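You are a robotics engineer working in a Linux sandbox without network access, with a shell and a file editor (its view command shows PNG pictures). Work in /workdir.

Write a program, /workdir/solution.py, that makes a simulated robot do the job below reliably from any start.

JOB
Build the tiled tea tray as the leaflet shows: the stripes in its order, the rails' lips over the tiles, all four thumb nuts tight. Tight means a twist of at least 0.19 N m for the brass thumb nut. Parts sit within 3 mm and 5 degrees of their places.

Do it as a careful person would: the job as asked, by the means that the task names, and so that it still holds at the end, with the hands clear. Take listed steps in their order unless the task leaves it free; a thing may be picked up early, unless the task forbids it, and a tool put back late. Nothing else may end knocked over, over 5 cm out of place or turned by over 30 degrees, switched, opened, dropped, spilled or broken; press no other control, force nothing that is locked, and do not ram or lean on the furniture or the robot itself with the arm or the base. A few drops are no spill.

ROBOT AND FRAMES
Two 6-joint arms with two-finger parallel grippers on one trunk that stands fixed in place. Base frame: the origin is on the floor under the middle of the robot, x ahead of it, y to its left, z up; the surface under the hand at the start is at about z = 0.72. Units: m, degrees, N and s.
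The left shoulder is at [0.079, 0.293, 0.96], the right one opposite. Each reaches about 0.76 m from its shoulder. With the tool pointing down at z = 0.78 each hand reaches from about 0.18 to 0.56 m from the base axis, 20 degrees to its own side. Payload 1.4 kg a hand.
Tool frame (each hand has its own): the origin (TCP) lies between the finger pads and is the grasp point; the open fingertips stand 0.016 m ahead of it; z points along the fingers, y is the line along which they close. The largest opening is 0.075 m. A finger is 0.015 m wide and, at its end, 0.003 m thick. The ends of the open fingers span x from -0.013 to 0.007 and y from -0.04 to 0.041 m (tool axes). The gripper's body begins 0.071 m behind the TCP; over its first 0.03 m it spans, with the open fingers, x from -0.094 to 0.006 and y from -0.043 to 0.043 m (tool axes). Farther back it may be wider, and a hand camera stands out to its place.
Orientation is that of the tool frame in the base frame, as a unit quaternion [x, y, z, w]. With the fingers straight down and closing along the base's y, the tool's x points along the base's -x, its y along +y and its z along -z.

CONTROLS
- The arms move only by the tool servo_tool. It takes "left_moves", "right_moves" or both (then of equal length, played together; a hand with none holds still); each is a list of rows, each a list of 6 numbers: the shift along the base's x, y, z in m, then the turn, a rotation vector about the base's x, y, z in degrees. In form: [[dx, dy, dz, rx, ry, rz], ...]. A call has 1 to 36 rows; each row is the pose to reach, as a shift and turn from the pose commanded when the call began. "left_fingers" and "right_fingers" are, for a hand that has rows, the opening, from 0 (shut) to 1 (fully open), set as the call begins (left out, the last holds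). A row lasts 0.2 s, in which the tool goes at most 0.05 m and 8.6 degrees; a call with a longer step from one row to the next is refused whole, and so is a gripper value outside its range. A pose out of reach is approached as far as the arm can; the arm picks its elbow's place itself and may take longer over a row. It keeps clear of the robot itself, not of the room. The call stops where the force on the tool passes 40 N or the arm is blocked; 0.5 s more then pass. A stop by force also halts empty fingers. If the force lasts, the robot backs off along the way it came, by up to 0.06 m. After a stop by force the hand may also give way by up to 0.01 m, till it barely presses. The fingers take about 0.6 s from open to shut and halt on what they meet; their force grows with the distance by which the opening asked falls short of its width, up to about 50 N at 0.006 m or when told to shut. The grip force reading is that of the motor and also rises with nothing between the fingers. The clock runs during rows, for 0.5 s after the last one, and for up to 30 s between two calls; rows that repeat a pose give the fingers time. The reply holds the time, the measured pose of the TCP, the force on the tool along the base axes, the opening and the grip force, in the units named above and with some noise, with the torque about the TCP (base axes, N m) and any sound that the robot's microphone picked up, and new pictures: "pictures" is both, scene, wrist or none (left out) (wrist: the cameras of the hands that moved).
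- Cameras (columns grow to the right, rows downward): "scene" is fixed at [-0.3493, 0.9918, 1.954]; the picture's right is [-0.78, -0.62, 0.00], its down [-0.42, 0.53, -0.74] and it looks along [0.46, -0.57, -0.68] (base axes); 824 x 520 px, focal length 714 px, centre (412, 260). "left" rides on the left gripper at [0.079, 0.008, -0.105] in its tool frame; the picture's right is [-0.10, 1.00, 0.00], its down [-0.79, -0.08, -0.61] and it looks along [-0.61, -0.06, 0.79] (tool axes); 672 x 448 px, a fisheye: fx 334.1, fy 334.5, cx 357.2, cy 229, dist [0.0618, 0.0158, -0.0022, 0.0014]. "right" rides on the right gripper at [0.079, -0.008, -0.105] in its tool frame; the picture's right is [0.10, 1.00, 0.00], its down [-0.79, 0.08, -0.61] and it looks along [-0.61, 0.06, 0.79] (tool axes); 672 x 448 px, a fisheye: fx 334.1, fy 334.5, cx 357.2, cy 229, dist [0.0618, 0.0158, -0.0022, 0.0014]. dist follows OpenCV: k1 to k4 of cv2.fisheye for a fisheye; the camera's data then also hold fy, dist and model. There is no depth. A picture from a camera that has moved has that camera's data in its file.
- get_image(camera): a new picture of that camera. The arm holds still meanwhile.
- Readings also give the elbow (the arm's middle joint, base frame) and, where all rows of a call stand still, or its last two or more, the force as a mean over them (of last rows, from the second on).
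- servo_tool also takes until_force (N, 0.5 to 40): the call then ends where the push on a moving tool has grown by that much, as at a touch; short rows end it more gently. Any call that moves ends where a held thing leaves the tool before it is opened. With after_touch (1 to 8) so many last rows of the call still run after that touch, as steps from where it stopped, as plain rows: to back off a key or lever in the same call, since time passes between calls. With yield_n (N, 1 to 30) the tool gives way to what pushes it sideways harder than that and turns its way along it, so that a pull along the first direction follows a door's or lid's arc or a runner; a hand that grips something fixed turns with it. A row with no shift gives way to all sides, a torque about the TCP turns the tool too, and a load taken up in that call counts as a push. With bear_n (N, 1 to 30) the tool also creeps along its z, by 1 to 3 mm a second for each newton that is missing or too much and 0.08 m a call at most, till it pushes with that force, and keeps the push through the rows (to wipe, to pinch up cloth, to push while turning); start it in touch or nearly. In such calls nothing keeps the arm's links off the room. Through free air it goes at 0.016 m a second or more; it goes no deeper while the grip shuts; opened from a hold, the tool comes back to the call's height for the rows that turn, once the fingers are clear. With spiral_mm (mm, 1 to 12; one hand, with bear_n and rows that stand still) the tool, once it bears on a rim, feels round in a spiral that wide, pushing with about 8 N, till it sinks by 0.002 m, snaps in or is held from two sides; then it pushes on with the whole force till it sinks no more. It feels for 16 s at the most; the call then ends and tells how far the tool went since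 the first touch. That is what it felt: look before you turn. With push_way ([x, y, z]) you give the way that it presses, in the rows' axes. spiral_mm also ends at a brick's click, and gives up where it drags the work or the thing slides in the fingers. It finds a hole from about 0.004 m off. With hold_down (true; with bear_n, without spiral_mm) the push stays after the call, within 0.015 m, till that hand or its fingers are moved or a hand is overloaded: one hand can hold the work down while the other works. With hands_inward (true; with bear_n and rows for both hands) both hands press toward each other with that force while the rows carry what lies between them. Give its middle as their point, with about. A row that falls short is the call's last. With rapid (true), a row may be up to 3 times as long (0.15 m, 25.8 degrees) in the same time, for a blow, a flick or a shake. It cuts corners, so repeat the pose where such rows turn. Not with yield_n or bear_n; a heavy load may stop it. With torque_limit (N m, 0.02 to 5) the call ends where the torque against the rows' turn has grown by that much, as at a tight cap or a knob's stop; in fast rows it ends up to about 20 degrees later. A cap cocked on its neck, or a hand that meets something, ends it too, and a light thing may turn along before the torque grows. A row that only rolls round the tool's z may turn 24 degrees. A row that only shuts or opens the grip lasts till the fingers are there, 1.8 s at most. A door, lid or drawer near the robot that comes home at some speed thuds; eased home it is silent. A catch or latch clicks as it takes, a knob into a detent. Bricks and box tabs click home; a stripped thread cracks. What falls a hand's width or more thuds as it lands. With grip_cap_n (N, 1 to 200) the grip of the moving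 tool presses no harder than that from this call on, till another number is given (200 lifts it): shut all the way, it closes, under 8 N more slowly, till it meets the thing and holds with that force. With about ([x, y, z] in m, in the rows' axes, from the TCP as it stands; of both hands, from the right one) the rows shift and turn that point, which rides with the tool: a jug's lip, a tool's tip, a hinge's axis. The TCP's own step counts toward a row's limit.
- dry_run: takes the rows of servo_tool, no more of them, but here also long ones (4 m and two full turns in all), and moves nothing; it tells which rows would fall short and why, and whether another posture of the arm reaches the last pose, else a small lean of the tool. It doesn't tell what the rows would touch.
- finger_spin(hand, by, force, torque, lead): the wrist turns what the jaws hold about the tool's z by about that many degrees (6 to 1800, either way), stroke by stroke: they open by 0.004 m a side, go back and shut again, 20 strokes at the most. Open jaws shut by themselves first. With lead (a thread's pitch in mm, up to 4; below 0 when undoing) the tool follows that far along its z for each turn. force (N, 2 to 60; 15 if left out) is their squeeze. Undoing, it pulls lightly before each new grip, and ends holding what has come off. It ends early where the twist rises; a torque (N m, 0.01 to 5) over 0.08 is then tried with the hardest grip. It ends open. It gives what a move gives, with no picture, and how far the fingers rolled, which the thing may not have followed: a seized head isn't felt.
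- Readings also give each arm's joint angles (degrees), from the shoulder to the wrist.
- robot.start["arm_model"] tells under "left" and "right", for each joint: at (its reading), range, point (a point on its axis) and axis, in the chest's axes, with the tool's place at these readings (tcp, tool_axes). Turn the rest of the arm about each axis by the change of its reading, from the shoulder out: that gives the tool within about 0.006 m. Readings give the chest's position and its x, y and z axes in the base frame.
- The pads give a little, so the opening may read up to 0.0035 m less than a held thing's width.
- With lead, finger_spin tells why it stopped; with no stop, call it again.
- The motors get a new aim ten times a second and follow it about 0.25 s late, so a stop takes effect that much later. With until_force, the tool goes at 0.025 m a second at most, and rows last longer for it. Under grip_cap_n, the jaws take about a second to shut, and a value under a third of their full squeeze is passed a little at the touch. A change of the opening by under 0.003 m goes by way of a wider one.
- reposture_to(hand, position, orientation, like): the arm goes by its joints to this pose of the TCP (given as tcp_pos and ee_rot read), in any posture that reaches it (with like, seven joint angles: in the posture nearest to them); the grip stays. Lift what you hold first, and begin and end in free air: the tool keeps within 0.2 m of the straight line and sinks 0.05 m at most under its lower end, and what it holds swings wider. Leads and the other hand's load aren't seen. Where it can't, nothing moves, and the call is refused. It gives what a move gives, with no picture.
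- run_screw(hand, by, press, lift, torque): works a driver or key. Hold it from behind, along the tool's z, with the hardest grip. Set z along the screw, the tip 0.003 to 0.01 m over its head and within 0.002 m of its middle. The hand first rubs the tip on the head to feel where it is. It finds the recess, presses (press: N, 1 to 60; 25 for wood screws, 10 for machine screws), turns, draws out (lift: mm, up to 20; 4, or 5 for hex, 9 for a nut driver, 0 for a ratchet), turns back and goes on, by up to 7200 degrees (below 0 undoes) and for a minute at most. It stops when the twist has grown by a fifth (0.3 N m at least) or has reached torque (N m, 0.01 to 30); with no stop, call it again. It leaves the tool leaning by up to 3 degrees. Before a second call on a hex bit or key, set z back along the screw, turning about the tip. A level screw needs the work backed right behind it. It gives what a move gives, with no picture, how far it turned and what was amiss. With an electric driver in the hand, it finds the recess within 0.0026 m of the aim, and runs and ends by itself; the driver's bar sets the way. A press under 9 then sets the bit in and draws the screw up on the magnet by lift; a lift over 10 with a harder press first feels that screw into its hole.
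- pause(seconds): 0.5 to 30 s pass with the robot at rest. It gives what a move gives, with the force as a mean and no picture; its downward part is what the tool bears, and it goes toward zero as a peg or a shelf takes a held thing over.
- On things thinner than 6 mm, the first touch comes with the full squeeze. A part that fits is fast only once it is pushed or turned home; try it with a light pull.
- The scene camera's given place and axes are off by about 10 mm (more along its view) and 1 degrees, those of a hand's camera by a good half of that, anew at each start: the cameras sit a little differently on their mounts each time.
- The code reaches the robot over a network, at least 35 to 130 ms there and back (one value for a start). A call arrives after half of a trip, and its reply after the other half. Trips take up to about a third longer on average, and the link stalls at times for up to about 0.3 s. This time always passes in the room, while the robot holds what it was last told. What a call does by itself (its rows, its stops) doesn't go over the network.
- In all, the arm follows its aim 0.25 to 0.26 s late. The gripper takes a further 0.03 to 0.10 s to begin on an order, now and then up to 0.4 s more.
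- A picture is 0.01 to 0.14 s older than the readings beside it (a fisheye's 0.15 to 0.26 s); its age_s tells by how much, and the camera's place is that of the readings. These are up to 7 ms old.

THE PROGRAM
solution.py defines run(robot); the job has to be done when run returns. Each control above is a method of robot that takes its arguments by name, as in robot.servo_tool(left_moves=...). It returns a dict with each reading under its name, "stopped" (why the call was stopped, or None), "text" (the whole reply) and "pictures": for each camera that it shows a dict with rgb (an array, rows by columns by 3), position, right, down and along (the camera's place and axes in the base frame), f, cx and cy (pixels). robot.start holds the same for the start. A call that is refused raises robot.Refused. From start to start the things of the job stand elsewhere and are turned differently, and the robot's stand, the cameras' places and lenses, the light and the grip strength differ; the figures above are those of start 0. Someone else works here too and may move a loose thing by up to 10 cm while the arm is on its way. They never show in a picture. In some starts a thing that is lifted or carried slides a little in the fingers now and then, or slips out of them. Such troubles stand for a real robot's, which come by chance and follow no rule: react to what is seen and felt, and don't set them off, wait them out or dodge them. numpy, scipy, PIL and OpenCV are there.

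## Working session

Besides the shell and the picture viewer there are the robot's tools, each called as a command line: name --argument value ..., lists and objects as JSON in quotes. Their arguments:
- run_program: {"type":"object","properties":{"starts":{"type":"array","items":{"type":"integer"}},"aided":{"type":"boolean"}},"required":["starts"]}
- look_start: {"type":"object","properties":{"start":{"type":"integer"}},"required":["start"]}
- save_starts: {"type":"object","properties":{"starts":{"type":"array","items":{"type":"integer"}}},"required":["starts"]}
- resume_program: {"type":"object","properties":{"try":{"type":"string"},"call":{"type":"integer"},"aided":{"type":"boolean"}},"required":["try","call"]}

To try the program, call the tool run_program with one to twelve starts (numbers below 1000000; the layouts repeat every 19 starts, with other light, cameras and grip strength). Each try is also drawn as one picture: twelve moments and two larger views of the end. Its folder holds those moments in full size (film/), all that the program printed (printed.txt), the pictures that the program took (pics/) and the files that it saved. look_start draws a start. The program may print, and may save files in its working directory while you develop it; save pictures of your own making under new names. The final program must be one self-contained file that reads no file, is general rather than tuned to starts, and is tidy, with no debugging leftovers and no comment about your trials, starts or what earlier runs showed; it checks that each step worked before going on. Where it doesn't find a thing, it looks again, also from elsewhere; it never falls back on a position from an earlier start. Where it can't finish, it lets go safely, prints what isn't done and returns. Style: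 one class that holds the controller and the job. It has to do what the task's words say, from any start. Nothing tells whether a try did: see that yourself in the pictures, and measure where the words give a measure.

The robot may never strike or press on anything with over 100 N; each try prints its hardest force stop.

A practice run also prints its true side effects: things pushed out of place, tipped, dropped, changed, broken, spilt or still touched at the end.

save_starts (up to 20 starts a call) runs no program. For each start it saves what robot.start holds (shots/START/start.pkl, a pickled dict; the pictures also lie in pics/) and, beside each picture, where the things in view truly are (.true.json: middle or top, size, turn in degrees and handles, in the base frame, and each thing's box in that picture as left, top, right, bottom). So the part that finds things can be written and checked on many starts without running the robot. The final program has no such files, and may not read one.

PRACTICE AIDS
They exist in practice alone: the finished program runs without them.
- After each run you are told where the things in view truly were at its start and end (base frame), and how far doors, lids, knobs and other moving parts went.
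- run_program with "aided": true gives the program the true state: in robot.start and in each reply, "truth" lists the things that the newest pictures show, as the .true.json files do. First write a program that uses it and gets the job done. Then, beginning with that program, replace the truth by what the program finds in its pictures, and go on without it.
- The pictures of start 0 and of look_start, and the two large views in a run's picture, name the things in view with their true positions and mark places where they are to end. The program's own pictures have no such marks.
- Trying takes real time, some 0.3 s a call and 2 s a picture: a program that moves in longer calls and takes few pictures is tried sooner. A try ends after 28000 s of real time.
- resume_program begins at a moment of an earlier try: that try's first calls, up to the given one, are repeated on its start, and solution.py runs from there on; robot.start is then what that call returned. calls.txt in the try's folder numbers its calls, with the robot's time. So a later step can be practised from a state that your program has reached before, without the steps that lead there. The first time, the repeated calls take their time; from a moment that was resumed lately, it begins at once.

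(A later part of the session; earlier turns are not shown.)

```bash
cd /workdir && cat src/g_handling.py
```

```text
    # ------------------------------------------------------------ looking

    def others(self, *parts):
        """Everything that the hand could meet, apart from those parts."""
        return without(self.things() + self.mats + self.clutter, *parts, *(arm.held for arm in self.arms.values()))

    def over_board(self, pose, margin=0.0):
        return (np.abs(apply(inverse(self.board.pose), pose[:3, 3])[:2]) < self.board.size[:2] / 2 + margin).all()

    def look(self, arm, reply=None, focus=None, at_board=None, firm=False):
        """Corrects the tool's pose on a picture, and measures the held part and the parts nearby.
        The focus is a part that may lie a few millimetres off; its merit is noted.  A firm look
        keeps close to the last one that wasn't, as it must where the hand's load hides much."""
        reply = reply or self.move(arm, rest=2, picture=True)
        old = self.tool(arm)  #dbg
        arm.fix = arm.sure_fix if firm else np.eye(4)
        view, tool = self.view_of(arm, reply), self.tool(arm)
        if arm.held:
            self.fit_held(arm, view)
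            mask_part(view, arm.held)
        if at_board is None:
            at_board = firm or self.over_board(focus.pose if focus else tool, 0.01)
        pivot = np.r_[tool[:2, 3], TABLE + 0.02]
        around = [thing for thing in without(self.things(), arm.held)
                  if norm(thing.pose[:3, 3] - pivot) < 0.2 + thing.size[0] / 2 + (thing is self.board)]
        near = [thing for thing in around if self.over_board(thing.pose) == at_board]
        anchors = [thing for thing in near if thing.play < 0.5 or not at_board]
        freedom = freedom_of(1, 1, 0.4, 0.12, 0.12, 0.15) if firm else freedom_of(2, 2, 1.2, 0.3, 0.3, 0.4)
        camera = movable(view, freedom, pivot)
        share = register(view, anchors, around, freedom, pivot, 8 if firm else 12)
        if at_board and not firm and share is not None:
            self.follow_board(view, camera[3], share, anchors, around, pivot)
        if focus:
            focus.merit = fit_loose([view], focus, self.others(focus), without(around, focus), 2.0, 12)
            settle_part(focus, self.others(focus))
        unsure = [part for part in near if part.play > 0]
        free = [movable(part, part_freedom(part)) for part in unsure]
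        polish([view], near, [camera, *free], without(around, *near), (2.0, 1.3, 1.0))
        for part, _, _, before in free:
            if part is not focus and (part.play < 0.5 or clearness([view], part, without(around, part)) < 0.5):
                part.pose = before
        arm.fix = view.pose @ inverse(true_tool(arm.foot, arm.errors, arm.read) @ arm.mount)
        arm.sure_fix = arm.sure_fix if firm else arm.fix
        if arm.held:
            arm.held.pose = self.tool(arm) @ arm.grip
        dbg_look(self, arm, view, old, focus, around, share, firm)  #dbg
        return view

    def follow_board(self, view, expected, share, anchors, around, pivot):
        """A view that is farther from its expected pose than the arm errs means that the board has slid."""
        if share < 0.45:
            wide = Record(**dict(vars(view), pose=expected))
            better = register(wide, anchors, around, freedom_of(6, 6, 1.2, 0.3, 0.3, 2), pivot, 30) or 0.0
            dbg('wide register', share, better)  #dbg
            if better > max(share + 0.12, 0.45):
                view.pose, share = wide.pose, better
        if share < 0.3:
            self.lost = self.board
            raise RuntimeError('the board is not where it was')
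        step = difference(expected, view.pose, pivot) * (1, 1, 0, 0, 0, 1)
        if share > 0.5 and (norm(step[:2]) > 0.004 or abs(step[5]) > DEG):
            dbg('board slid', mmdeg(step))  #dbg
            slide = nudged(np.eye(4), 0.8 * step, pivot)
            view.pose = slide @ view.pose
            self.shift_board(slide)

    def shift_board(self, motion):
        """Notes that the board has moved, with all that lies on it."""
        for thing in [thing for thing in self.things() if self.over_board(thing.pose)]:
            thing.pose = motion @ thing.pose

    def fit_held(self, arm, view):
        """Measures how the held part sits in the fingers: as it was gripped, or else as it has slid."""
        part, tool = arm.held, self.tool(arm)
        pivot, turns, tries = apply(tool, (0, 0, TIP - 0.003)), part.kind != 'nut', []
        for grip, slide, swing, reach in ((arm.first_grip, 1.2, 1.0, 9), (arm.grip, 5.0, 5.0, 24)):
            part.pose = tool @ grip
            shift_to_edges([view], part, [], freedom_of(slide, 0.3, 0.4 * slide, 0, swing, 0.4 * turns, axes=part.pose), reach, pivot)
            freedom = freedom_of(1.2, 0.3, 0.5, 0.2, 0.8, 0.4 * turns, axes=part.pose)
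            polish([view], [part], [movable(part, freedom, pivot)])
            tries.append((clearness([view], part, []) - 0.08 * len(tries), part.pose))
            if tries[0][0] > 0.65:
                break
        part.merit, part.pose = max(tries, key=lambda attempt: attempt[0])
        arm.grip = inverse(tool) @ part.pose

    # ------------------------------------------------------------ planning

    def strain(self, arm, part, pose, grips, opening=None, turns=None):
        """What each grip costs the arm on the part at that pose (infinite where it can't be had), and
        the best turn of the part for it.  With an opening, the hand must also stay clear of things."""
        turns = symmetries(part) if turns is None else turns
        tools = upright(part, pose) @ turns[:, None] @ grips
        room = np.minimum(self.room(arm, tools), self.room(arm, raised(tools, HOVER)) + 3 * DEG)
        joints = joints_for(arm.foot, arm.errors, tools)[0]
        costs = np.where(room > 1.5 * DEG, np.maximum(1 - room / (12 * DEG), 0) * 2 + (joints[..., 5] / 2) ** 2, np.inf)
        if part.kind == 'nut':
            costs += 12 * np.abs(tools[..., :3, 1] @ pose[:3, 2])
        if opening is not None:
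            open_to = np.isfinite(costs)
            costs[open_to] += np.where(hand_clear(tools[open_to], opening, self.others(part)), 0, np.inf)
        return costs.min(0), turns[costs.argmin(0)]

    def carries(self, arm, part, start, goal, grips, careful=True):
        """The cheapest way for the arm to take the part from one pose to another, or None."""
        opening = grip_width(part) + 2 * PLAY if careful else None
        costs, turns = self.strain(arm, part, start, grips.poses, opening)
        good = np.flatnonzero(np.isfinite(costs))
        if not len(good):
            return None
        more, last = self.strain(arm, part, goal, grips.ends[good], opening and opening - PLAY)
        total = grips.costs[good] + costs[good] + more
        best = total.argmin()
        if np.isinf(total[best]):
            return None
        return Record(arm=arm, cost=total[best], turn=turns[good[best]], grip=grips.poses[good[best]], last=last[best])

    def cheapest(self, part, start, goal, grips, careful=True):
        plans = [self.carries(arm, part, start, goal, grips, careful) for arm in self.workers]
        return min(filter(None, plans), key=lambda plan: plan.cost, default=None)

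    def staging_spots(self, part):
        """Level poses on the board where the part may be put down for a new grip."""
        things, spots = self.others(part), []
        yaws = (0,) if part.kind == 'nut' else np.arange(0, 2 * np.pi / len(symmetries(part)), 15 * DEG)
        for u, v, yaw in itertools.product(np.arange(-0.1, 0.11, 0.025), (-0.035, 0, 0.035), yaws):
            spot = level_spot(part, *apply(self.board.pose, (u, v, 0))[:2], yaw_of(self.board.pose) + yaw, things)
            if spot is not None and spot[2, 3] < TABLE + FLOOR + TILE_HEIGHT + 0.002:
                spots.append(spot)
        return spots

    def plan_carry(self, part, goal):
        """The next carry on the part's way to the goal: there at once, or to a spot for a new grip."""
        grips = grips_on(part)
        square = Record(poses=grips.poses[grips.square], costs=grips.costs[grips.square])
        square.ends = np.array([dip(pose) @ pose for pose in square.poses]) if part.kind == 'tile' else square.poses
        direct = None if leans(part) else self.cheapest(part, part.pose, goal, square)
        if direct:
            direct.spot = None
            if direct.cost < 4.5:
                return direct
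        opening = grip_width(part) + 2 * PLAY
        costs = np.min([self.strain(arm, part, part.pose, grips.poses, opening)[0] for arm in self.workers], 0) + grips.costs
        order = np.argsort(costs)[:min(np.isfinite(costs).sum(), 80)]
        if not len(order):
            return None
        first, routes = Record(poses=grips.poses[order], ends=grips.poses[order], costs=grips.costs[order]), []
        for spot in self.staging_spots(part):
            legs = [self.cheapest(part, part.pose, spot, first, False), self.cheapest(part, spot, goal, square, False)]
            if all(legs):
                routes.append((legs[0].cost + legs[1].cost + 6 * norm((spot - self.board.pose)[:2, 3]), spot))
        for cost, spot in sorted(routes, key=lambda route: route[0])[:20]:
            if direct and direct.cost < cost + 2.5:
                break
            plan = self.cheapest(part, part.pose, spot, first)
            if plan and self.cheapest(part, spot, goal, square):
                plan.spot = spot
                return plan
        return direct

    # ------------------------------------------------------------ picking and putting

    def hover(self, part, plan):
        """Brings the open hand over the part and measures it.  Tells whether the plan still holds."""
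        before, goal = part.pose, raised(upright(part, part.pose) @ plan.turn @ plan.grip, HOVER)
        self.look(plan.arm, self.travel(plan.arm, goal, gap=grip_width(part) + 2 * PLAY, rest=3, picture=True), part)
        if part.merit < 0.35:
            self.lost = part
            raise RuntimeError(f'the {part.kind} is not where it was')
        step = difference(part.pose, before)
        if part.kind == 'nut':
            return norm(step[:3]) < 0.007 and (plan.spot is not None or not leans(part))
        return norm(step[:3]) < 0.007 and norm(step[3:]) < 8 * DEG

    def pick(self, part, plan):
        """Grips the part below the hand as planned, and lifts it clear."""
        part.pose = upright(part, part.pose)
        arm, width, grasp = plan.arm, grip_width(part), part.pose @ plan.turn @ plan.grip
        self.move(arm, raised(grasp, 0.012), grasp, pace=0.4, rest=2)
        for _ in range(3):
            step = difference(grasp, self.tool(arm))
            if norm(step[:2]) < 0.0015 and abs(step[2]) < 0.0006:
                break
            self.correct(arm, grasp)
        self.move(arm, gap=0, rest=3)
        dbg('gripped', name_of(part), 'gap', arm.gap / MM, 'of', width / MM)  #dbg
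        if not width - 0.004 < arm.gap < width + 0.012:
            self.lost = part
            raise RuntimeError(f'the fingers missed the {part.kind}')
        planned = inverse(plan.turn @ plan.grip)
        arm.first_grip = nudged(planned, difference(inverse(self.tool(arm)) @ part.pose, planned) * (1, 0, 1, 0, 1, 0))
        arm.held, arm.grip, arm.picked_at, part.place, part.play = part, arm.first_grip, self.tool(arm), None, 1.5
        self.move(arm, raised(self.tool(arm), 0.015), pace=0.25)

    def offer(self, arm, place, height=0.0):
        """The tool's pose that holds the part so high over a place on the board."""
        return raised(self.board.pose @ place @ inverse(arm.grip), height)

    def miss(self, part, place, height=0.0):
        """How far a part is from so high over its place: shifts and turns along its own axes."""
        return difference(inverse(raised(self.board.pose @ place, height)) @ part.pose, np.eye(4))

    def bring(self, arm, place, height):
        """Carries the held part to so high over the place, and looks."""
        self.look(arm, self.travel(arm, self.offer(arm, place, height), rest=3, picture=True), at_board=True)
        if arm.held.merit < 0.25:
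            raise RuntimeError(f'the {arm.held.kind} sits askew in the fingers')

    def hold_at(self, arm, place, height, pace=0.3):
        """Takes the held part a short way, to so high over the place, and looks."""
        self.look(arm, self.move(arm, self.offer(arm, place, height), pace=pace, rest=3, picture=True), firm=True)

    def line_up(self, arm, place, height, tolerances, tries=6):
        """Brings the held part from nearly to just so high over the place: along, across and up."""
        lever = arm.held.size[0] / 2 * (arm.held.kind != 'nut')
        for index in range(tries):
            off = np.abs(self.miss(arm.held, place, height))
            dbg('line_up', mmdeg(self.miss(arm.held, place, height)))  #dbg
            if (off[:3] + lever * np.array([0, 0.7 * off[5], 0.5 * off[4]]) < np.multiply(tolerances, MM + index * MM / 7)).all():
                return
            self.look(arm, self.correct(arm, self.offer(arm, place, height), picture=True), firm=True)

    def release(self, arm, place, play=PLAY, rise=HOVER):
        """Lets go over the place, lifts the hand and measures where the part has come to lie."""
        part, arm.held = arm.held, None
        self.move(arm, gap=grip_width(part) + 2 * play, rest=2)
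        part.pose = flat_pose(*part.pose[:2, 3], TABLE + place[2, 3], yaw_of(part.pose))
        here = self.tool(arm)
        reply = self.move(arm, raised(here, 0.008), self.lifted(arm, here, here[2, 3] + rise), pace=0.5, rest=3, picture=True)
        self.look(arm, reply, part, at_board=True)

    def stage(self, arm, place):
        """Lays the held part down on the board; it is let go a little higher if its pose is in doubt."""
        self.look(arm, self.travel(arm, self.offer(arm, place, 0.018), rest=3, picture=True), at_board=True)
        doubt = arm.held.kind == 'nut' or arm.held.merit < 0.3 or self.room(arm, self.offer(arm, place)) < 0
        if doubt:
            arm.grip = arm.first_grip
        self.move(arm, self.offer(arm, place, 0.003 if doubt else 0.0005), pace=0.2, rest=2, may_stop=True)
        self.release(arm, place)

    def advance(self, part, place, height):
        """One step toward holding the part so high over its place on the board.  If it is the last,
        returns the arm and the place, turned as the part will lie."""
        plan = self.plan_carry(part, raised(self.board.pose @ place, height))
        if plan and self.hover(part, plan):
            dbg_plan(part, plan)  #dbg
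            turn = plan.last @ inverse(plan.turn)
            self.pick(part, plan)
            if plan.spot is None:
                return plan.arm, place @ turn
            self.stage(plan.arm, inverse(self.board.pose) @ plan.spot @ turn)
        elif not plan and not self.rake(part):
            around = apply(part.pose, footprint(part, 0.035))
            in_the_way = [other for other in self.parts if other.place is None and other.kind == part.kind
                          and self.remoteness(other) < self.remoteness(part) and ground_height(around, [other]).max() > TABLE]
            if not in_the_way:
                self.lost = part
                raise RuntimeError(f'the {part.kind} is out of reach')
            holding = self.advance(in_the_way[0], place, height)
            if holding:
                self.put_aside(holding[0])
        return None

    def fetch(self, name, place, height=0.0):
        """Gets a part of that kind and colour into a hand, as advance() tells it."""
        for _ in range(10):
            holding = self.advance(self.choose(*name), place, height)
            if holding:
                return holding
        raise RuntimeError(f'no grip on the {name[0]} serves')

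    # ------------------------------------------------------------ pushing

    def ease(self, part, pose, grips):
        """How far from its limits an arm stays in the best grip that it has room for on the part there."""
        tools = (upright(part, pose) @ symmetries(part)[:, None] @ grips).reshape(-1, 4, 4)
        room = np.max([self.room(arm, tools) for arm in self.workers], 0)
        best = np.argsort(-room)[:150]
        clear = hand_clear(tools[best], grip_width(part) + 2 * PLAY, self.others(part))
        return min(room[best[clear]].max(initial=-np.pi), 20 * DEG)

    def rake(self, part):
        """Makes the first of one or two pushes after which the part can be gripped, if there are such."""
        grips, things = grips_on(part).poses, self.others(part)
        needed = max(self.ease(part, part.pose, grips), 0) + 2 * DEG
        firsts = [push for push in pushes_on(part, part.pose, things) if self.plan_push(part, *push.stroke)]
        for routes in (([first] for first in firsts),
                       ([first, second] for first in firsts for second in pushes_on(part, first.pose, things))):
            rated = [(self.ease(part, route[-1].pose, grips) - sum(0.5 * push.stroke[2] for push in route), route)
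                     for route in routes]
            for merit, route in sorted(rated, key=lambda pair: -pair[0]):
                if merit > needed and self.plan_push(part, *route[-1].stroke):
                    dbg('RAKE', name_of(part), where(part.pose), 'ease', merit / DEG, *[where(push.pose) for push in route])  #dbg
                    self.push(part, *route[0].stroke)
                    part.pose = route[0].pose
                    self.find_again(part)
                    return True
        return False

    def plan_push(self, part, point, way, distance, tip_height):
        """The cheapest arm and tool pose with which to push the part from that point, or None."""
        poses, costs = push_poses(part, point, way, tip_height)
        path = [rigid(way * along + UP * up) for along, up in ((-PLAY, 0), (distance, 0), (distance / 2, 0), (-PLAY, 0.016))]
        plans = []
        for arm in self.workers:
            room = np.min([self.room(arm, shift @ poses) for shift in path], 0)
            total = np.where(room > DEG, costs + 2 * np.maximum(1 - room / (12 * DEG), 0), np.inf)
            good = np.argsort(total)[:min(40, np.isfinite(total).sum())]
            for shift in path[:3]:
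                good = good[hand_clear(shift @ poses[good], 0.0, self.others(part))]
            plans += [Record(arm=arm, pose=poses[index], cost=total[index]) for index in good[:1]]
        return min(plans, key=lambda plan: plan.cost, default=None)

    def push(self, part, point, way, distance, tip_height):
        """Pushes a part with the shut fingers; the point is on its upper edge."""
        plan = self.plan_push(part, point, way, distance, tip_height)
        if plan is None:
            raise RuntimeError(f'the fingers can not get at the {part.kind}')
        arm, seen = plan.arm, part.pose
        dbg('PUSH', name_of(part), arm.side, point * 1000, way, distance / MM, 'cost', plan.cost)  #dbg

        def at(along, up=0.0):
            moved = (apply(part.pose @ inverse(seen), point) - point) * (1, 1, 0)
            return rigid(moved + way * along + UP * up) @ plan.pose

        self.look(arm, self.travel(arm, at(-PLAY, 0.016), gap=0, rest=3, picture=True), part)
        self.move(arm, at(-PLAY), pace=0.25, rest=2)
        self.correct(arm, at(-PLAY))
        self.move(arm, at(distance), pace=0.15, rest=2)
        for _ in range(3):
            if difference(at(distance), self.tool(arm))[:3] @ way > MM:
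                self.correct(arm, at(distance))
        self.move(arm, at(distance - 0.004), at(distance - 0.006, 0.016), pace=0.3)
```

```bash
cd /workdir && cat src/h_job.py
```

```text
    # ------------------------------------------------------------ finding lost things

    def views_of(self, place, distance, yaws=(-30, 30), at_board=None):
        """Looks at a place from different sides."""
        arm, views = self.nearest_arm(rigid(place)), []
        for yaw in yaws:
            goal = self.viewpoint(arm, place, yaw * DEG, 12 * DEG, distance)
            if goal is not None:
                reply = self.travel(arm, goal, gap=0, rest=3, picture=True)
                views.append(self.look(arm, reply, at_board=at_board))
        return views

    def search(self, name, near=None):
        """Looks for a missing part: where it was last, then all over the table."""
        way = -1 if name[0] == 'tile' else 1
        places = [] if near is None else [np.r_[near[:2], TABLE]]
        places += list(apply(self.board.pose, [(side * u, v, 0) for side in (way, -way) for u, v in (
            (0.33, -0.08), (0.1, 0.2), (0.3, 0.2), (0.44, 0.04), (0.28, 0.06), (0.08, -0.07))]))
        for place in places:
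            views = self.views_of(place, 0.24, at_board=self.over_board(rigid(place), 0.03))
            if views:
                plan = plan_view(views, rigid(place), (0.24, 0.24))
                self.parts += find_parts(views, plan, self.missing(), self.things(), self.mats)
            dbg('scan', place * 1000, 'missing', self.missing())  #dbg
            dbg_save(self, 'scan', views, place)  #dbg
            if name not in self.missing():
                return
        raise RuntimeError(f'a {name[0]} is not to be found')

    def find_again(self, part):
        self.parts = without(self.parts, part)
        self.search((part.kind, part.colour), part.pose[:3, 3])

    def find_board_again(self):
        """Finds the board, with all that lies on it, after it has been moved."""
        arm = self.nearest_arm(self.board.pose)
        views = [self.develop(shot) for shot in self.photograph(arm, [((0, 0), yaw, 10, 0.33) for yaw in (-35, 35)], None)]
        load = [thing for thing in self.things() if thing is not arm.held and self.over_board(thing.pose)]
        motion = find_moved(views, self.board, load)
        dbg('board again', motion is not None and mmdeg(difference(motion @ self.board.pose, self.board.pose)))  #dbg
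        if motion is None:
            raise RuntimeError('the board is not to be found')
        self.shift_board(motion)

    def put_aside(self, arm):
        """Lays the held part on the board, where the arm gets at most easily."""
        part = arm.held
        if part.kind == 'nut' or part.merit < 0.3:
            arm.grip = arm.first_grip
        spots = [spot @ turn for spot in self.staging_spots(part) for turn in symmetries(part)]
        tools = np.array(spots).reshape(-1, 4, 4) @ inverse(arm.grip)
        room = self.room(arm, tools)
        best = np.argsort(-room)[:min(60, (room > 0).sum())]
        best = best[hand_clear(tools[best], grip_width(part) + 2 * PLAY, self.others())]
        if len(best):
            self.stage(arm, inverse(self.board.pose) @ spots[best[0]])
        else:
            self.put_back(arm)

    def put_back(self, arm):
        """Lays the held part down where it was picked up."""
        self.travel(arm, raised(arm.picked_at, 0.003), rest=3, may_stop=True)
        arm.held = None
        self.withdraw(arm)

    def withdraw(self, arm):
        """Lifts the hand clear, with its load if it still has one."""
        if arm.held and arm.gap < grip_width(arm.held) - 0.006:
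            self.lost, arm.held = arm.held, None
        if not arm.parked:
            self.move(arm, gap=0 if arm.held else arm.gap + 0.008, rest=3, grip_cap_n=200, may_stop=True)
            self.move(arm, self.lifted(arm, self.tool(arm), self.safe_height(arm)), pace=0.3)

    def recover(self):
        """After a mishap: lifts and empties the hands, and finds again what fell or was not in its place."""
        for arm in self.workers:
            self.withdraw(arm)
        lost, self.lost = self.lost, None
        if lost is self.board:
            self.find_board_again()
        for arm in self.workers:
            if arm.held:
                self.put_aside(arm)
        if lost and lost is not self.board:
            self.find_again(lost)

    # ------------------------------------------------------------ the tiles

    def fitted(self, kind):
        return [part for part in self.parts if part.kind == kind and part.place is not None]

    def part_at(self, kind, place):
        """The part that has been fitted at the place, or None."""
        return next((part for part in self.fitted(kind) if norm((part.place - place)[:3, 3]) < MM), None)

    def choose(self, kind, colour):
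        """The loose part of that kind that lies highest, or else nearest to an arm."""
        while True:
            parts = [part for part in self.parts if (part.kind, part.colour) == (kind, colour) and part.place is None]
            if parts:
                return min(parts, key=lambda part: self.remoteness(part) - (part.pose[2, 3] > TABLE + FLOOR - MM))
            self.search((kind, colour))

    def inspect(self, parts, spots):
        """Measures parts from two sides of each spot on the board, their heights and tilts too."""
        views = sum((self.views_of(apply(self.board.pose, spot), 0.2, (-35, 35), True) for spot in spots), [])
        near = [thing for thing in self.things() if self.over_board(thing.pose)]
        for part in parts:
            part.merit = fit_seated(views, part, without(near, part))
        free = [movable(view, freedom_of(1, 1, 1, 0.3, 0.3, 0.3), self.board.pose[:3, 3]) for view in views]
        free += [movable(part, seated_freedom(part)) for part in parts]
        polish(views, near, free, widths=(2, 1.3, 1))
        for part in parts:
            part.merit = clearness(views, part, without(near, part))
            dbg('INSPECT', name_of(part), part.merit, mmdeg(self.miss(part, part.place)))  #dbg
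        dbg_save(self, 'inspect', views)  #dbg

    def insert(self, arm, place):
        """No finger fits between two tiles.  So the tile comes down pitched and beside its neighbour,
        slides to its place, and is set against the pocket's far wall; let go, its near end drops in."""
        tile, far = arm.held, -np.sign(inverse(arm.grip)[0, 0])
        crowding = [apply(inverse(self.board.pose) @ other.pose, footprint(other))[:, 0].max()
                    - (place[0, 3] - tile.size[1] / 2) for other in self.fitted('tile')]
        aside, high = 0.0035 + max([0.0] + crowding), 0.0048

        def pitched(ahead, right=0.0):
            return rigid((right, 0, 0)) @ place @ rigid((far * ahead, 0, 0)) @ dip(inverse(arm.grip))

        def far_end():
            """How far the tile's far lower edge is beyond the pocket's wall, and how high over its floor."""
            x, _, z = apply(inverse(self.board.pose @ place) @ tile.pose, (far * TILE_LENGTH / 2, 0, 0))
            return far * x - TILE_LENGTH / 2 - MM, z

        self.bring(arm, pitched(-0.004, aside), 0.018)
        self.look(arm, self.move(arm, self.offer(arm, pitched(-0.004, aside), high), pace=0.3, rest=3, picture=True), at_board=True)
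        for _ in range(3):
            self.line_up(arm, pitched(-0.004), high, (1.5, 0.7, 1.6))
            for _ in range(5):
                if far_end()[1] > 0.0008:
                    self.correct(arm, self.offer(arm, pitched(-0.004), -MM))
                    dbg('down', np.array(far_end()) / MM)  #dbg
            ahead = far * (self.board.pose @ place)[:3, 0] * (0.002 - far_end()[0])
            commands = [rigid(ahead * k / 4) @ arm.command for k in (1, 2, 3, 4, 4)]
            self.look(arm, self.servo(arm, commands, picture=True), firm=True)
            self.line_up(arm, pitched(0.001), 0.0003, (1.4, 0.9, 1.8), 3)
            dbg('insert', mmdeg(self.miss(tile, pitched(0.001))), np.array(far_end()) / MM)  #dbg
            if far_end()[0] < 0.0014:
                break
        tile.place = place
        self.release(arm, place, 0.003)

    def lay_tile(self, index):
        """Lays a tile in its place, and has a closer look at it unless it plainly lies well."""
        tile = self.part_at('tile', stripe_place(index))
        if tile is None:
            arm, place = self.fetch(('tile', STRIPES[index]), stripe_place(index))
            tile = arm.held
            self.insert(arm, place)
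            off, tile.play = self.miss(tile, tile.place), 0.8
            dbg('TILE', index, 'merit', tile.merit, mmdeg(off))  #dbg
            if tile.merit > 0.62 and (np.abs(off[:2]) < (0.002, 0.0016)).all() and tile.pose[2, 2] > 1 - 1e-9:
                return
        self.seat_tiles([tile], [tile.place[:3, 3]])

    def seat_tiles(self, tiles, spots):
        """Sees that the tiles lie flat in the pocket, and pushes down those that ride on an edge."""
        for _ in range(4):
            self.inspect(tiles, spots)
            for tile in tiles:
                if tile.merit < 0.4 or np.abs(self.miss(tile, tile.place)[:2]).max() > 0.012:
                    self.lost = tile
                    raise RuntimeError('a tile is not in its place')
            riding = [tile for tile in tiles if highest_side(tile)[2] > TABLE + FLOOR + 0.002]
            for tile in without(tiles, *riding):
                tile.pose = flat_pose(*tile.pose[:2, 3], TABLE + FLOOR, yaw_of(tile.pose))
            if not riding:
                return
            for tile in riding:
                foot = highest_side(tile)
                way = unit((tile.pose[:3, 3] - foot) * (1, 1, 0))
                below = ground_height(foot - np.outer((0.002, 0.005, 0.008), way), self.others(tile)).max()
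                distance = np.clip(difference(self.board.pose @ tile.place, tile.pose)[:3] @ way, MM, 0.01)
                self.push(tile, foot + TILE_HEIGHT * tile.pose[:3, 2], way, distance + 0.002, below + 0.0025)
                tile.pose = rigid(0.7 * distance * way) @ flat_pose(*tile.pose[:2, 3], TABLE + FLOOR, yaw_of(tile.pose))
        raise RuntimeError('a tile does not lie flat')

    def check_tiles(self):
        tiles = self.fitted('tile')
        self.seat_tiles(tiles, [(-0.07, 0, FLOOR), (0.07, 0, FLOOR)])
        for tile in tiles:
            tile.play = 0.15

    # ------------------------------------------------------------ the rails, bars and nuts

    def hole_heights(self, part, place):
        """How high the part's holes are over their seats."""
        holes = np.outer(HOLES[part.kind], (1, 0, 0))
        return (apply(part.pose, holes) - apply(self.board.pose @ place, holes))[:, 2]

    def find_studs(self, arm, place, top, depths):
        """Lets the held part down where its holes most likely meet the studs, till all go over them
        to those depths.  Each miss tells more of where they are.  The studs' tips are top over the seat."""
        part, errors = arm.held, possible_errors(inverse(arm.grip))
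        odds = np.ones(len(errors))
        for _ in range(10):
            options = errors[:300]
            along, across, turn = -options[(chances(part, errors - options[:, None], 0.5 * MM).prod(-1) @ odds).argmax()]
            aim = place @ flat_pose(along, across, 0, turn)
            self.hold_at(arm, aim, top + 0.004)
            self.line_up(arm, aim, top + 0.004, (0.7, 0.7, 1.4))
            for depth in depths:
                self.hold_at(arm, aim, top - depth, 0.07)
                over = self.hole_heights(part, place) < top - 0.4 * depth
                dbg('PECK', part.kind, 'aim', np.r_[along / MM, across / MM, turn / DEG], 'at', mmdeg(self.miss(part, place, top)),  #dbg
                    'ends', (self.hole_heights(part, place) - top) / MM, over)  #dbg
                if not over.all():
                    break
            else:
                return aim
            likely = chances(part, errors + self.miss(part, place)[[0, 1, 5]], 0.4 * MM)
            odds *= (0.1 + np.where(over, likely, 1 - likely)).prod(-1)
        raise RuntimeError(f'the {part.kind} does not go over its studs')

    def thread(self, kind, place):
        """Lowers a rail or a bar over its two studs."""
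        part = self.part_at(kind, place)
        if part is None:
            arm, place = self.fetch((kind, None), place)
            part, top = arm.held, STUD_TOP - place[2, 3]
            self.bring(arm, rigid(-0.025 * unit(place[:3, 3] * (1, 1, 0))) @ place, top + 0.012)
            aim = self.find_studs(arm, place, top, (0.009, top / 2 + 0.003))
            self.move(arm, self.offer(arm, aim, 0.004), pace=0.1, rest=2)
            part.place = place
            self.release(arm, place, rise=0.04)
            dbg('THREAD end', part.merit, mmdeg(self.miss(part, place)))  #dbg
        self.inspect([part], apply(part.place, np.outer(HOLES[kind], (0.85, 0, 0))))
        off = self.miss(part, part.place)
        if part.merit < 0.35 or norm(off[:2]) > 0.003 or self.hole_heights(part, part.place).max() > 0.003:
            self.lost = part if part.merit < 0.35 else None
            part.place = None
            raise RuntimeError(f'the {kind} is not seated')
        part.pose, part.play = flat_pose(*part.pose[:2, 3], TABLE + place[2, 3], yaw_of(part.pose)), 0.3

    def set_nut(self, place):
        """Puts a nut on its stud.  A touch beside the hole first tells just how high the stud's tip is."""
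        top = STUD_TOP - place[2, 3]
        arm, place = self.fetch(('nut', None), place, top)
        nut = arm.held
        self.bring(arm, place, top + 0.018)
        beside = place @ rigid(0.0052 * unit(arm.grip[1, :3] * (1, 1, 0)))
        self.hold_at(arm, beside, top + 0.004)
        self.hold_at(arm, beside, top - 0.0045, 0.07)
        felt = self.hole_heights(nut, place)[0]
        dbg('NUT reference', (felt - top) / MM, mmdeg(self.miss(nut, beside, top)))  #dbg
        self.move(arm, self.offer(arm, beside, top + 0.004), pace=0.2)
        self.find_studs(arm, place, np.clip(felt, top - 0.0025, top + 0.0025), (0.008,))
        arm.held, nut.place, nut.play = None, place, 0.6
        nut.pose = raised(self.board.pose @ place, self.hole_heights(nut, place)[0] + top - felt)
        self.move(arm, gap=grip_width(nut) + 2 * PLAY, rest=2)

    def plan_stroke(self, nut):
        """The arm, and its grips in the order of the turn, for the longest stroke round the nut."""
        plans = []
        for arm, tilt in itertools.product(self.workers, (15, 8, 22, 0, 30, -8, -15)):
            outward = nut.pose[:2, 3] - arm.foot[:2, 3]
            yaws = np.arctan2(outward[1], outward[0]) - yaw_of(nut.pose) + np.linspace(80, -80, 17) * DEG
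            grips = np.array([nut_grip(yaw, tilt * DEG) for yaw in yaws])
            tools = self.board.pose @ nut.place @ grips
            good = self.room(arm, tools) > 5 * DEG
            good[good] = hand_clear(tools[good], grip_width(nut) + 0.009, self.others(nut))
            plans.append(Record(arm=arm, grips=grips[longest_run(good)], tilt=tilt))
        plan = max(plans, key=lambda plan: len(plan.grips) - abs(plan.tilt - 14) / 8 + 2 * (not plan.arm.parked))
        if len(plan.grips) < 3:
            raise RuntimeError('the nut is out of reach')
        dbg('STROKE', plan.arm.side, plan.tilt, len(plan.grips))  #dbg
        return plan.arm, plan.grips

    def swing(self, arm, nut, goal, gap, **options):
        """Sets the fingers, then takes the hand quickly round the nut to that grip."""
        turn = wrap(yaw_of(nut.pose @ goal) - yaw_of(self.tool(arm)))
        count = int(abs(turn) / (20 * DEG)) + 1
        commands = [self.reading_for(arm, nut.pose @ about(2, turn * (index / count - 1)) @ goal) for index in range(count + 1)]
        return self.servo(arm, [arm.command] * 2 + commands + commands[-1:], gap, rapid=True, **options)

    def gauge_nut(self, arm, nut, reply):
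        """How high the nut on its stud still is over its seat."""
        view = self.look(arm, reply, at_board=True)
        height = self.hole_heights(nut, nut.place)[0]
        nut.merit = clearness([view], nut, [])
        dbg('NUT', nut.merit, mmdeg(self.miss(nut, nut.place))[:3])  #dbg
        nut.pose = raised(self.board.pose @ nut.place, max(height, 0))
        return height

    def twist(self, arm, nut):
        """Turns the hand a step clockwise round the nut.  Returns the torque that it then bears."""
        pivot = self.read_point(arm, nut.pose[:3, 3])
        commands = [nudged(arm.command, np.r_[0, 0, 0, -angle * DEG * UP], pivot) for angle in (3, 6, 6, 6)]
        return self.servo(arm, commands)[f'{arm.side}_moment'][2]

    def twist_tight(self, arm, nut, grips):
        """Turns the nut step by step with a firm grip.  Tells whether it takes enough torque: once
        with the whole margin, or steadily with half of it while the fingers slip."""
        start = nut.pose @ grips[max(len(grips) // 2 - 4, 0)]
        self.move(arm, start, rest=2)
        self.correct(arm, start)
        idle, spare = np.clip(self.twist(arm, nut), 0.03, 0.12), [-TIGHT]
        self.move(arm, gap=0, grip_cap_n=40, rest=4)
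        while len(spare) < min(11, 1.6 * len(grips) - 1) and spare[-1] < TWIST_MARGIN:
            spare.append(self.twist(arm, nut) - idle - TIGHT)
        dbg('TWIST idle', idle, np.array(spare[1:]) * 100 + 19)  #dbg
        self.move(arm, gap=grip_width(nut) + 0.008, grip_cap_n=200, rest=3)
        return spare[-1] >= TWIST_MARGIN or min(spare[-4:]) > TWIST_MARGIN / 2

    def run_down(self, arm, nut, grips):
        """Spins the nut with a light grip till it resists or sinks no more, then twists it tight."""
        heights, resists = [], False
        for _ in range(MOST_STROKES):
            reply = self.swing(arm, nut, grips[0], grip_width(nut) + 0.008, picture=True)
            heights.append(self.gauge_nut(arm, nut, reply))
            stalled = len(heights) > 4 and np.mean(heights[-5:-3]) - np.mean(heights[-2:]) < 0.0003
            if (resists or stalled) and heights[-1] < 0.004:
                resists = False
                if self.twist_tight(arm, nut, grips):
                    return
                heights = heights[-1:]
            else:
                goal = raised(grips[-1], -0.0015 * (len(heights) < 4 and heights[-1] > 0.005))
                resists = self.swing(arm, nut, goal, 0.018, grip_cap_n=16, torque_limit=0.1, may_stop=True)['stopped']
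        raise RuntimeError('a nut does not get tight')

    def screw(self, place):
        """Sets a nut on its stud and turns it tight."""
        if self.part_at('nut', place) is None:
            self.set_nut(place)
        nut = self.part_at('nut', place)
        arm, grips = self.plan_stroke(nut)
        middle = grips[len(grips) // 2]
        reply = self.travel(arm, raised(nut.pose @ middle, 0.016), gap=grip_width(nut) + 2 * PLAY, rest=3, picture=True)
        self.gauge_nut(arm, nut, reply)
        if nut.merit < 0.3:
            self.lost = nut
            raise RuntimeError('a nut has left its stud')
        self.move(arm, nut.pose @ middle, pace=0.3)
        self.run_down(arm, nut, grips)
        self.gauge_nut(arm, nut, self.move(arm, raised(self.tool(arm), HOVER), pace=0.4, rest=3, picture=True))
        nut.play = 0.3

    # ------------------------------------------------------------ the job

    def steps(self):
        """The leaflet's steps: what each one is, and the method and arguments that do it."""
        steps = [('the survey of the kit', self.survey)]
        steps += [(f'tile {index + 1}', self.lay_tile, index) for index in range(len(STRIPES))]
        steps += [('the check of the tiles', self.check_tiles)]
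        steps += [(f'the {name} rail', self.thread, 'rail', flat_pose(0, v * STUD_V, FRAME_TOP, np.pi * (v > 0)))
                  for name, v in (('front', -1), ('back', 1))]
        steps += [(f'the {name} bar', self.thread, 'bar', flat_pose(u * STUD_U, 0, FRAME_TOP + RAIL_HEIGHT, np.pi / 2))
                  for name, u in (('left', -1), ('right', 1))]
        seats = [flat_pose(u, v, FRAME_TOP + RAIL_HEIGHT + BAR_HEIGHT, 0) for u, v in STUDS]
        return steps + [(f'nut {index + 1}', self.screw, seat) for index, seat in enumerate(seats)]

    def persist(self, step, *arguments):
        """Does a step, and again after each mishap, up to a limit.  Returns the last mishap if all fail."""
        mishap = None
        for _ in range(ATTEMPTS):
            try:
                if mishap:
                    self.recover()
                step(*arguments)
                return None
            except (RuntimeError, self.robot.Refused) as error:
                dbg('TROUBLE', error)  #dbg
                mishap = error
        return mishap

    def retire(self, arm):
        """Lays down what the hand still holds, and takes it out of the way."""
        self.withdraw(arm)
        if arm.held:
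            self.put_back(arm)
        self.park(arm)

    def build(self):
        """Does the job, or as much of it as can be done, and ends with the hands empty and clear."""
        steps = self.steps()
        for index, (_, *step) in enumerate(steps):
            dbg('STEP', index, _)  #dbg
            dbg_save(self, 'step%d' % index)  #dbg
            mishap = self.persist(*step)
            if mishap:
                print(f'Gave up, as {mishap}.  Not done:', ', '.join(name for name, *_ in steps[index:]))
                break
        else:
            print('The tray is built.')
        for arm in self.workers:
            self.lost = None
            if self.persist(self.retire, arm):
                print(f'The {arm.side} hand could not be taken out of the way.')


def run(robot):
    TrayBuilder(robot).build()
```

```bash
cd /workdir && cat src/z_dev.py w/x10.py w/ed.py w/b1.py w/b2.py w/b3.py w/b5.py w/n4.py w/n5.py; cat build.py; ls w | tr '\n' ' '; ls runs | tr '\n' ' ' | tail -c 1200
```

```text
# ---- development harness
import pickle as _pk, time as _tm, os as _os, traceback as _tb
np.set_printoptions(suppress=True, precision=1, linewidth=200)
_S = Record(calls=0, t=0.0, log=None, live=False, truth=None, wall=_tm.time())
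RESUME = None
MAIN = None


def _fmt(a):
    if isinstance(a, (float, np.floating)): return '%.2f' % a
    if isinstance(a, np.ndarray) and a.dtype.kind == 'f': return '[' + ' '.join('%.1f' % v for v in a.ravel()) + ']'
    return str(a)


def dbg(*a):
    line = '%4d %6.1f ' % (_S.calls, _S.t) + ' '.join(_fmt(x) for x in a)
    if _S.live: _S.log.write(line + '\n'); _S.log.flush()
    elif _S.log: print(line)


def mmdeg(step): return np.asarray(step) / np.repeat([MM, DEG], 3)
def name_of(p): return p.kind + '-' + p.colour if getattr(p, 'colour', None) else p.kind
def where(p): return np.r_[p[:3, 3] * 1000, yaw_of(p) / DEG]


def dbg_servo(self, arm, reply):
    dbg('   .', arm.side[0], where(arm.read @ DOWN), 'lag', mmdeg(difference(arm.read, arm.command)), 'F', arm.force, 'Mz %.2f' % reply[arm.side + '_moment'][2], 'G %.0f' % reply[arm.side + '_finger_force'], 'gap %.1f' % (arm.gap * 1000),
        reply['stopped'] or '', 'OOR' if 'out of reach' in reply['text'] else '', 'PIC' if reply.get('pictures') else '',
        [l for l in reply['text'].split('\n') if 'sound' in l.lower() or 'hear' in l.lower()] or '')


def dbg_plan(part, plan):
    g = plan.grip @ DOWN
    dbg('PLAN', name_of(part), where(part.pose), plan.arm.side, 'cost', plan.cost, 'off', plan.grip[0, 3] / MM, 'rot', cv2.Rodrigues(g[:3, :3])[0].ravel() / DEG,
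        'spot', None if plan.spot is None else where(plan.spot))


def _carry_on(self, indices):
    for index in indices:
        name, *step = self.steps()[index]
        dbg('STEP', index, name); dbg_save(self, 'step%d' % index)
        m = self.persist(*step)
        if m: raise m
TrayBuilder.carry_on = _carry_on


def dbg_look(self, arm, view, old, focus, near, share, firm):
    tool = self.tool(arm); raw = true_tool(arm.foot, arm.errors, arm.read)
    msg = ['firm' if firm else 'look', mmdeg(difference(tool, old)), 'fix', mmdeg(difference(tool, raw)), 'share', share]
    if focus: msg += ['focus', focus.merit, where(focus.pose), 'tilt', np.arccos(min(focus.pose[2, 2], 1)) / DEG]
    if arm.held:
        g = inverse(arm.grip)
        msg += ['held', arm.held.merit, g[:3, 3] / MM, cv2.Rodrigues((g @ about(2, np.pi * (g[0, 0] > 0)) @ DOWN)[:3, :3])[0].ravel() / DEG]
    dbg(*msg)
    if _S.live:
        with open('looks.pkl', 'ab') as f:
            _pk.dump((_S.calls, arm.side, view.pose, arm.wood, tool, arm.gap, [(t.kind, t.colour, t.pose) for t in self.things()]), f)


def dbg_fit(m): dbg('fit rms', len(m), np.sqrt((mmdeg(m) ** 2).mean(0)) * 10, '(x0.1)')


def dbg_save(self, name, *extra):
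    if _S.live:
        _os.makedirs('st', exist_ok=True)
        state = {k: v for k, v in vars(self).items() if k != 'robot'}
        _pk.dump((_S.calls, state, extra), open('st/%04d_%s.pkl' % (_S.calls, name), 'wb'))


class _Spy:
    def __init__(self, robot):
        self.r, self.start, self.Refused = robot, robot.start, robot.Refused
        self.f = open('replies.pkl', 'wb')
        self.keep('start', {}, robot.start)

    def keep(self, name, k, r):
        slim = dict(r)
        slim['pictures'] = {c: dict(p, rgb=cv2.imencode('.png', np.asarray(p['rgb']), [cv2.IMWRITE_PNG_COMPRESSION, 1])[1]) for c, p in (r.get('pictures') or {}).items()}
        _pk.dump((_S.calls, name, k, slim), self.f); self.f.flush()
        _S.t = r.get('t', _S.t)
        if r.get('truth'): _S.truth = r['truth']

    def __getattr__(self, name):
        def call(**k):
            r = getattr(self.r, name)(**k)
            _S.calls += 1
            self.keep(name, k, r)
            return r
        return call


def run(robot):
    _S.live, _S.log, _S.wall = True, open('log.txt', 'w'), _tm.time()
    cv2.setNumThreads(1)
    if RESUME:
        _S.calls, state, _ = _pk.load(open(RESUME, 'rb'))
        b = TrayBuilder.__new__(TrayBuilder)
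        vars(b).update(state)
        b.robot = _Spy(robot)
    else:
        b = TrayBuilder(_Spy(robot))
    try:
        (MAIN or TrayBuilder.build)(b)
    except Exception:
        dbg(_tb.format_exc()); print(_tb.format_exc()[-600:])
    dbg_save(b, 'end')
    print('calls', _S.calls, 't', _S.t, 'wall', round(_tm.time() - _S.wall), 'cpu', round(_tm.process_time()))
_keep = _Spy.keep
def _capped(self, name, k, r):
    _keep(self, name, k, r)
    if _S.t > 2200: raise SystemError('time cap')
_Spy.keep = _capped


def MAIN(b):
    b.build()
    nuts = b.fitted('nut')
    if len(nuts) == 4 and _S.t < 1750:
        for nut in sorted(nuts, key=lambda n: n.place[1, 3])[:2]:
            dbg('RECHECK', nut.place[:2, 3] * 1000)
            arm, grips = b.plan_stroke(nut)
            middle = grips[len(grips) // 2]
            b.gauge_nut(arm, nut, b.travel(arm, raised(nut.pose @ middle, 0.016), gap=grip_width(nut) + 2 * PLAY, rest=3, picture=True))
            b.move(arm, nut.pose @ middle, pace=0.3)
            b.twist_tight(arm, nut, grips)
            b.move(arm, raised(b.tool(arm), HOVER), pace=0.4)
        for arm in b.workers: b.park(arm)
def sub(f, a, b, n=1):
    f='/workdir/src/'+f+('' if f.endswith('.py') else '.py')
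    s=open(f).read(); assert s.count(a)>=1, (f,a); assert n==0 or s.count(a)==n, (f,a,s.count(a)); open(f,'w').write(s.replace(a,b))
def between(f, a, b, new):
    f='/workdir/src/'+f+('' if f.endswith('.py') else '.py')
    s=open(f).read(); assert s.count(a)==1,(a,s.count(a)); i=s.index(a); j=len(s) if b is None else s.index(b,i+1); open(f,'w').write(s[:i]+new+s[j:])
from lib import *
def state(run,pat):
    n,st,ex=pickle.load(open(sorted(glob.glob('/workdir/runs/%s/st/*%s*.pkl'%(run,pat)))[0],'rb'))
    b=TrayBuilder.__new__(TrayBuilder); vars(b).update(st); return b,ex
def crop(view,p,r=70,s=2.2):
    u=project(view,np.array([p]))[0].astype(int); im=np.pad(view.image[...,::-1],((r+300,r+300),(r+300,r+300),(0,0)))
    u=np.clip(u,-299,900); return cv2.resize(im[u[1]+300:u[1]+300+2*r,u[0]+300:u[0]+300+2*r] if u[1]<740 else im[:2*r,:2*r],None,fx=s,fy=s,interpolation=cv2.INTER_CUBIC)
if __name__=='__main__':
    rows=[]
    for run,pats,p in (('015_start97',('0162_scan','0177_scan'),(.614,.097,.725)),('015_start95',('step9',),(.662,.246,.725))):
        ims=[]
        if run.endswith('97'):
            for pat in pats:
                b,(views,place)=state(run,pat); ims+=[crop(v,p,110,1.4) for v in views]
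        else:
            b,(sightings,shots)=state(run,'shots')
            views=best_views([b.develop(s) for s in sightings+shots],np.array(p),4); ims=[crop(v,p,110,1.4) for v in views]
        rows.append(np.hstack((ims+[0*ims[0]]*4)[:4]))
    cv2.imwrite('/workdir/w/a.png',np.vstack(rows))
from lib import *
from b1 import state
for run in sys.argv[1:]:
    b,(sightings,shots)=state(run,'shots')
    b.board=make_part('board',pose=b.board.pose); b.lost=None
    views,plan=b.take_stock(sightings,shots)
    pickle.dump((vars(b),views,plan),open('/workdir/cache/%s.pkl'%run,'wb'))
    print(run,'missing',b.missing(),[(name_of(p),np.round(where(p.pose)).astype(int).tolist(),round(p.merit,2)) for p in b.parts if p.colour=='beige' or p.merit<.6],flush=True)
from lib import *
import lib
def cached(run):
    st,views,plan=pickle.load(open('/workdir/cache/%s.pkl'%run,'rb')); b=TrayBuilder.__new__(TrayBuilder); vars(b).update(st); return b,views,plan
def true_in_model(b,L,name='beige'):
    T=truth(L); B=[t for t in T if 'board' in t['name']][0]
    M=b.board.pose@inverse(flat_pose(*B['centre'][:2],TABLE,B['yaw']*DEG))
    return [M@flat_pose(*t['centre'][:2],t['centre'][2]-.005,(t['yaw']+90)*DEG) for t in T if name in t['name']]
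if __name__=='__main__':
  ims=[]
  for run,L in (('014_start76',0),('015_start95',0),('012_start59',2),('014_start78',2),('015_start97',2)):
    b,views,plan=cached(run)
    P=min(true_in_model(b,L),key=lambda P:P[2,3])
    g=[q for q in guess_places(plan,[('tile','beige')],b.things())]
    near=[i for i,q in enumerate(g) if norm(np.array(q[1:3])-P[:2,3])<.02 and abs(wrap(q[3]-yaw_of(P),np.pi))<.15]
    S_=find_strips(plan,[(.14,.03)])[(.14,.03)]; k=(norm(S_[:,1:3]-P[:2,3])<.02)&(np.abs(wrap(S_[:,3]-yaw_of(P),np.pi))<.15)
    p=make_part('tile','beige',P); vs=best_views(views,P[:3,3]); m=fit_loose(vs,p,b.mats,b.things())
    print(run,where(P),'guess rank',near,'strip',S_[k,0].max() if k.any() else None,'fit',round(m,2),where(p.pose),support(vs,p,b.things()),colour_name(top_colours(vs,p,b.things()),['white','beige','mat','walnut']))
    out=[]
    for v in vs:
        e=measure(v,p,b.things(),3)
        if e is None: continue
        w,_=agreement(e,1.3); u=project(v,np.array([p.pose[:3,3]]))[0].astype(int)
        im=np.pad(draw(v,[p],2,b.things(),mask=False),((400,400),(400,400),(0,0))); out.append(im[2*u[1]+400-110:2*u[1]+400+110,2*u[0]+400-150:2*u[0]+400+150])
    ims.append(np.hstack((out+[0*out[0]]*4)[:4]))
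  cv2.imwrite('/workdir/w/a.png',np.vstack(ims))
from b3 import *
for f in sorted(glob.glob('/workdir/cache/01*.pkl')):
    run=os.path.basename(f)[:-4]; L=int(run.split('start')[1])%19
    b,views,plan=cached(run); t=time.time(); G=find_beige(plan); t=time.time()-t
    Ps=true_in_model(b,L); out=[]
    for r in range(6):
        if not len(G): break
        g=G[0]; hit=[P for P in Ps if norm(g[:2]-P[:2,3])<.025 and abs(wrap(g[2]-yaw_of(P),np.pi))<.2]
        out.append('T%d'%(hit[0][2,3]*1000) if hit else '(%d,%d,%d)'%(g[0]*1000,g[1]*1000,g[2]/DEG))
        s=G-g; G=G[(norm(s[:,:2])>.025)|(np.abs(wrap(s[:,2],np.pi))>20*DEG)]
    print(run,L,'%.1fs'%t,*out)
from lib import *
from b1 import state
from v import looks
def analyse(run,calls,ref):
    b,_=state(run,'step2'); L=looks(run); R=replies(run,calls)
    things=[make_part(k,c,p) for k,c,p in L[ref][6]]; board=things[0]
    on=[t for t in things if (np.abs(apply(inverse(board.pose),t.pose[:3,3])[:2])<(.17,.1)).all()]
    for n in calls:
        rep=R[n][2]; side=list(rep['pictures'])[0]; arm=b.arms[side]; b.take_readings(arm,rep); arm.fix=np.eye(4)
        best=(0,None)
        rng=np.random.default_rng(0)
        for k in range(14):
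            view=b.view_of(arm,rep); tool=b.tool(arm); pivot=np.r_[tool[:2,3],TABLE+.02]
            if k: view.pose=nudged(view.pose,freedom_of(6,6,4,.6,.6,.4)@rng.normal(size=6),pivot)
            for fr,reach in ((freedom_of(3,3,3,.6,.6,.5),14),(freedom_of(3,3,3,1,1,1),5)):
                s=register(view,on,on,fr,pivot,reach)
            if s and s>best[0]: best=(s,view.pose)
        true=best[1]@inverse(arm.mount); j=np.array(rep[side+'_joint angles'])
        d=(joints_for(arm.foot,arm.errors,true)[0]-joints_for(arm.foot,arm.errors,tool)[0])/DEG
        az=about(2,-j[0]*DEG*(-1 if side=='left' else 1))[:3,:3]; e=mmdeg(difference(true,tool))
        print(run[-3:],n,side[0],j[[1,3,4,5,6]],'share %.2f'%best[0],'rad/tan/z',np.round(az@e[:3],1),'rot',np.round(az@e[3:],1),'joints',np.round(d,1),'age',rep['pictures'][side].get('age_s'),flush=True)
analyse('015_start105',[349,350,351,404,405,449],349)
analyse('015_start105',[605,607,618,620],605)
from lib import *
from b1 import state
for run in sys.argv[1:]:
    b,_=state(run,'step2')
    tests=[l.split() for l in open(rundir(run)+'/log.txt') if 'TEST' in l]
    R=replies(run,range(200))
    for t in tests:
        n=int(t[0])+1; out=[]
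        while not R[n][2]['pictures']: n+=1
        for n in (n,n+1,n+2):
            rep=R[n][2]; side=list(rep['pictures'])[0]; arm=b.arms[side]; b.take_readings(arm,rep); arm.fix=np.eye(4)
            view=b.view_of(arm,rep); tool=b.tool(arm)
            w,clear=lock_on_board(view,b.board,freedom_of(10,10,10,2,2,2))
            e=mmdeg(difference(view.pose@inverse(arm.mount),tool)); j=np.array(rep[side+'_joint angles'])
            az=about(2,-j[0]*DEG*(-1 if side=='left' else 1))[:3,:3]
            out.append('el %.1f p %.1f q%.1f r%5.1f z%5.1f ry%4.1f'%(j[3],j[4],clear,(az@e[:3])[0],e[2],(az@e[3:])[1]))
        print(run[-3:],t[3][0],t[4],t[5][:3],' | '.join(out),flush=True)
import sys,glob,re
final='--final' in sys.argv
s=''.join(open(f).read() for f in sorted(glob.glob('/workdir/src/[a-y]_*.py')))
if final:
    s=''.join(l for l in s.splitlines(True) if not l.rstrip().endswith('#dbg'))
    assert 'dbg' not in s
else:
    s+=open('/workdir/src/z_dev.py').read()
    for a in sys.argv[1:]:
        if a.endswith('.py'): s+='\n'+open(a).read()
        else: s+='\n'+a+'\n'
compile(s,'solution.py','exec')
open('/workdir/solution.py','w').write(s); print(len(s.splitlines()),'lines')
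V.pkl V2.pkl V3.pkl a.png b.png b1.py b2.py b3.py b4.py b5.py ba.py ba2.py ba3.py bm.py c1.py cal.py cal2.py cam_009_start51.pkl col.py dry.npz dry0.npy dry1.npy dry2.npy dry3.npy dry4.npy e1.py e20.py e21.py e22.py e23.py ed.py el.py fing.pkl fing.py fing2.py fit0.py geo.py j.py j1.py k1.py k2.py k3.py k4.py kin.py l.sh l1.py lay.py layouts.txt lib.py m0.png m1.png m2.png m_all.sh mock.py mont.py n1.py n2.py n3.py n4.py n5.py o1.py o2.py o3.py o4.py o5.py o6.py ov.py p1.py pa.py pb.py r1.py r2.py r3.py reach.py reg.pkl rp.py s1.py s10.py s11.py s12.py s13.py s2.py s3.py s4.py s5.py s6.py s7.py s8.py s9.py show.py sv.pkl t1.py t2.py t3.py t4.py t5.py t6.py t7.py u1.py u2.py u3.py u4.py v.py world0.pkl world1.pkl world10.pkl world11.pkl world12.pkl world13.pkl world15.pkl world16.pkl world17.pkl world2.pkl world3.pkl world4.pkl world5.pkl world7.pkl world8.pkl world9.pkl x1.py x10.py x11.py x2.py x3.py x4.py x5.py x6.py x7.py x8.py x9.py 002_start7 003_start0 004_start0 004_start13 004_start6 004_start7 005_start19 005_start20 005_start24 005_start31 005_start34 005_start36 006_start13 006_start18 006_start7 007_start18 007_start6 008_start18 008_start4 008_start6 008_start7 009_start40 009_start41 009_start42 009_start45 009_start46 009_start47 009_start48 009_start49 009_start51 009_start54 010_start48 011_start45 012_start59 012_start60 012_start61 012_start63 012_start64 012_start65 012_start66 012_start67 012_start70 012_start71 012_start73 012_start75 013_start0 013_start1 013_start2 013_start3 013_start4 014_start76 014_start77 014_start78 014_start79 014_start80 014_start81 014_start82 014_start87 014_start88 014_start90 014_start91 014_start93 015_start100 015_start101 015_start102 015_start103 015_start104 015_start105 015_start106 015_start95 015_start96 015_start97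 015_start98 015_start99 016_start100 016_start105 016_start99 
```

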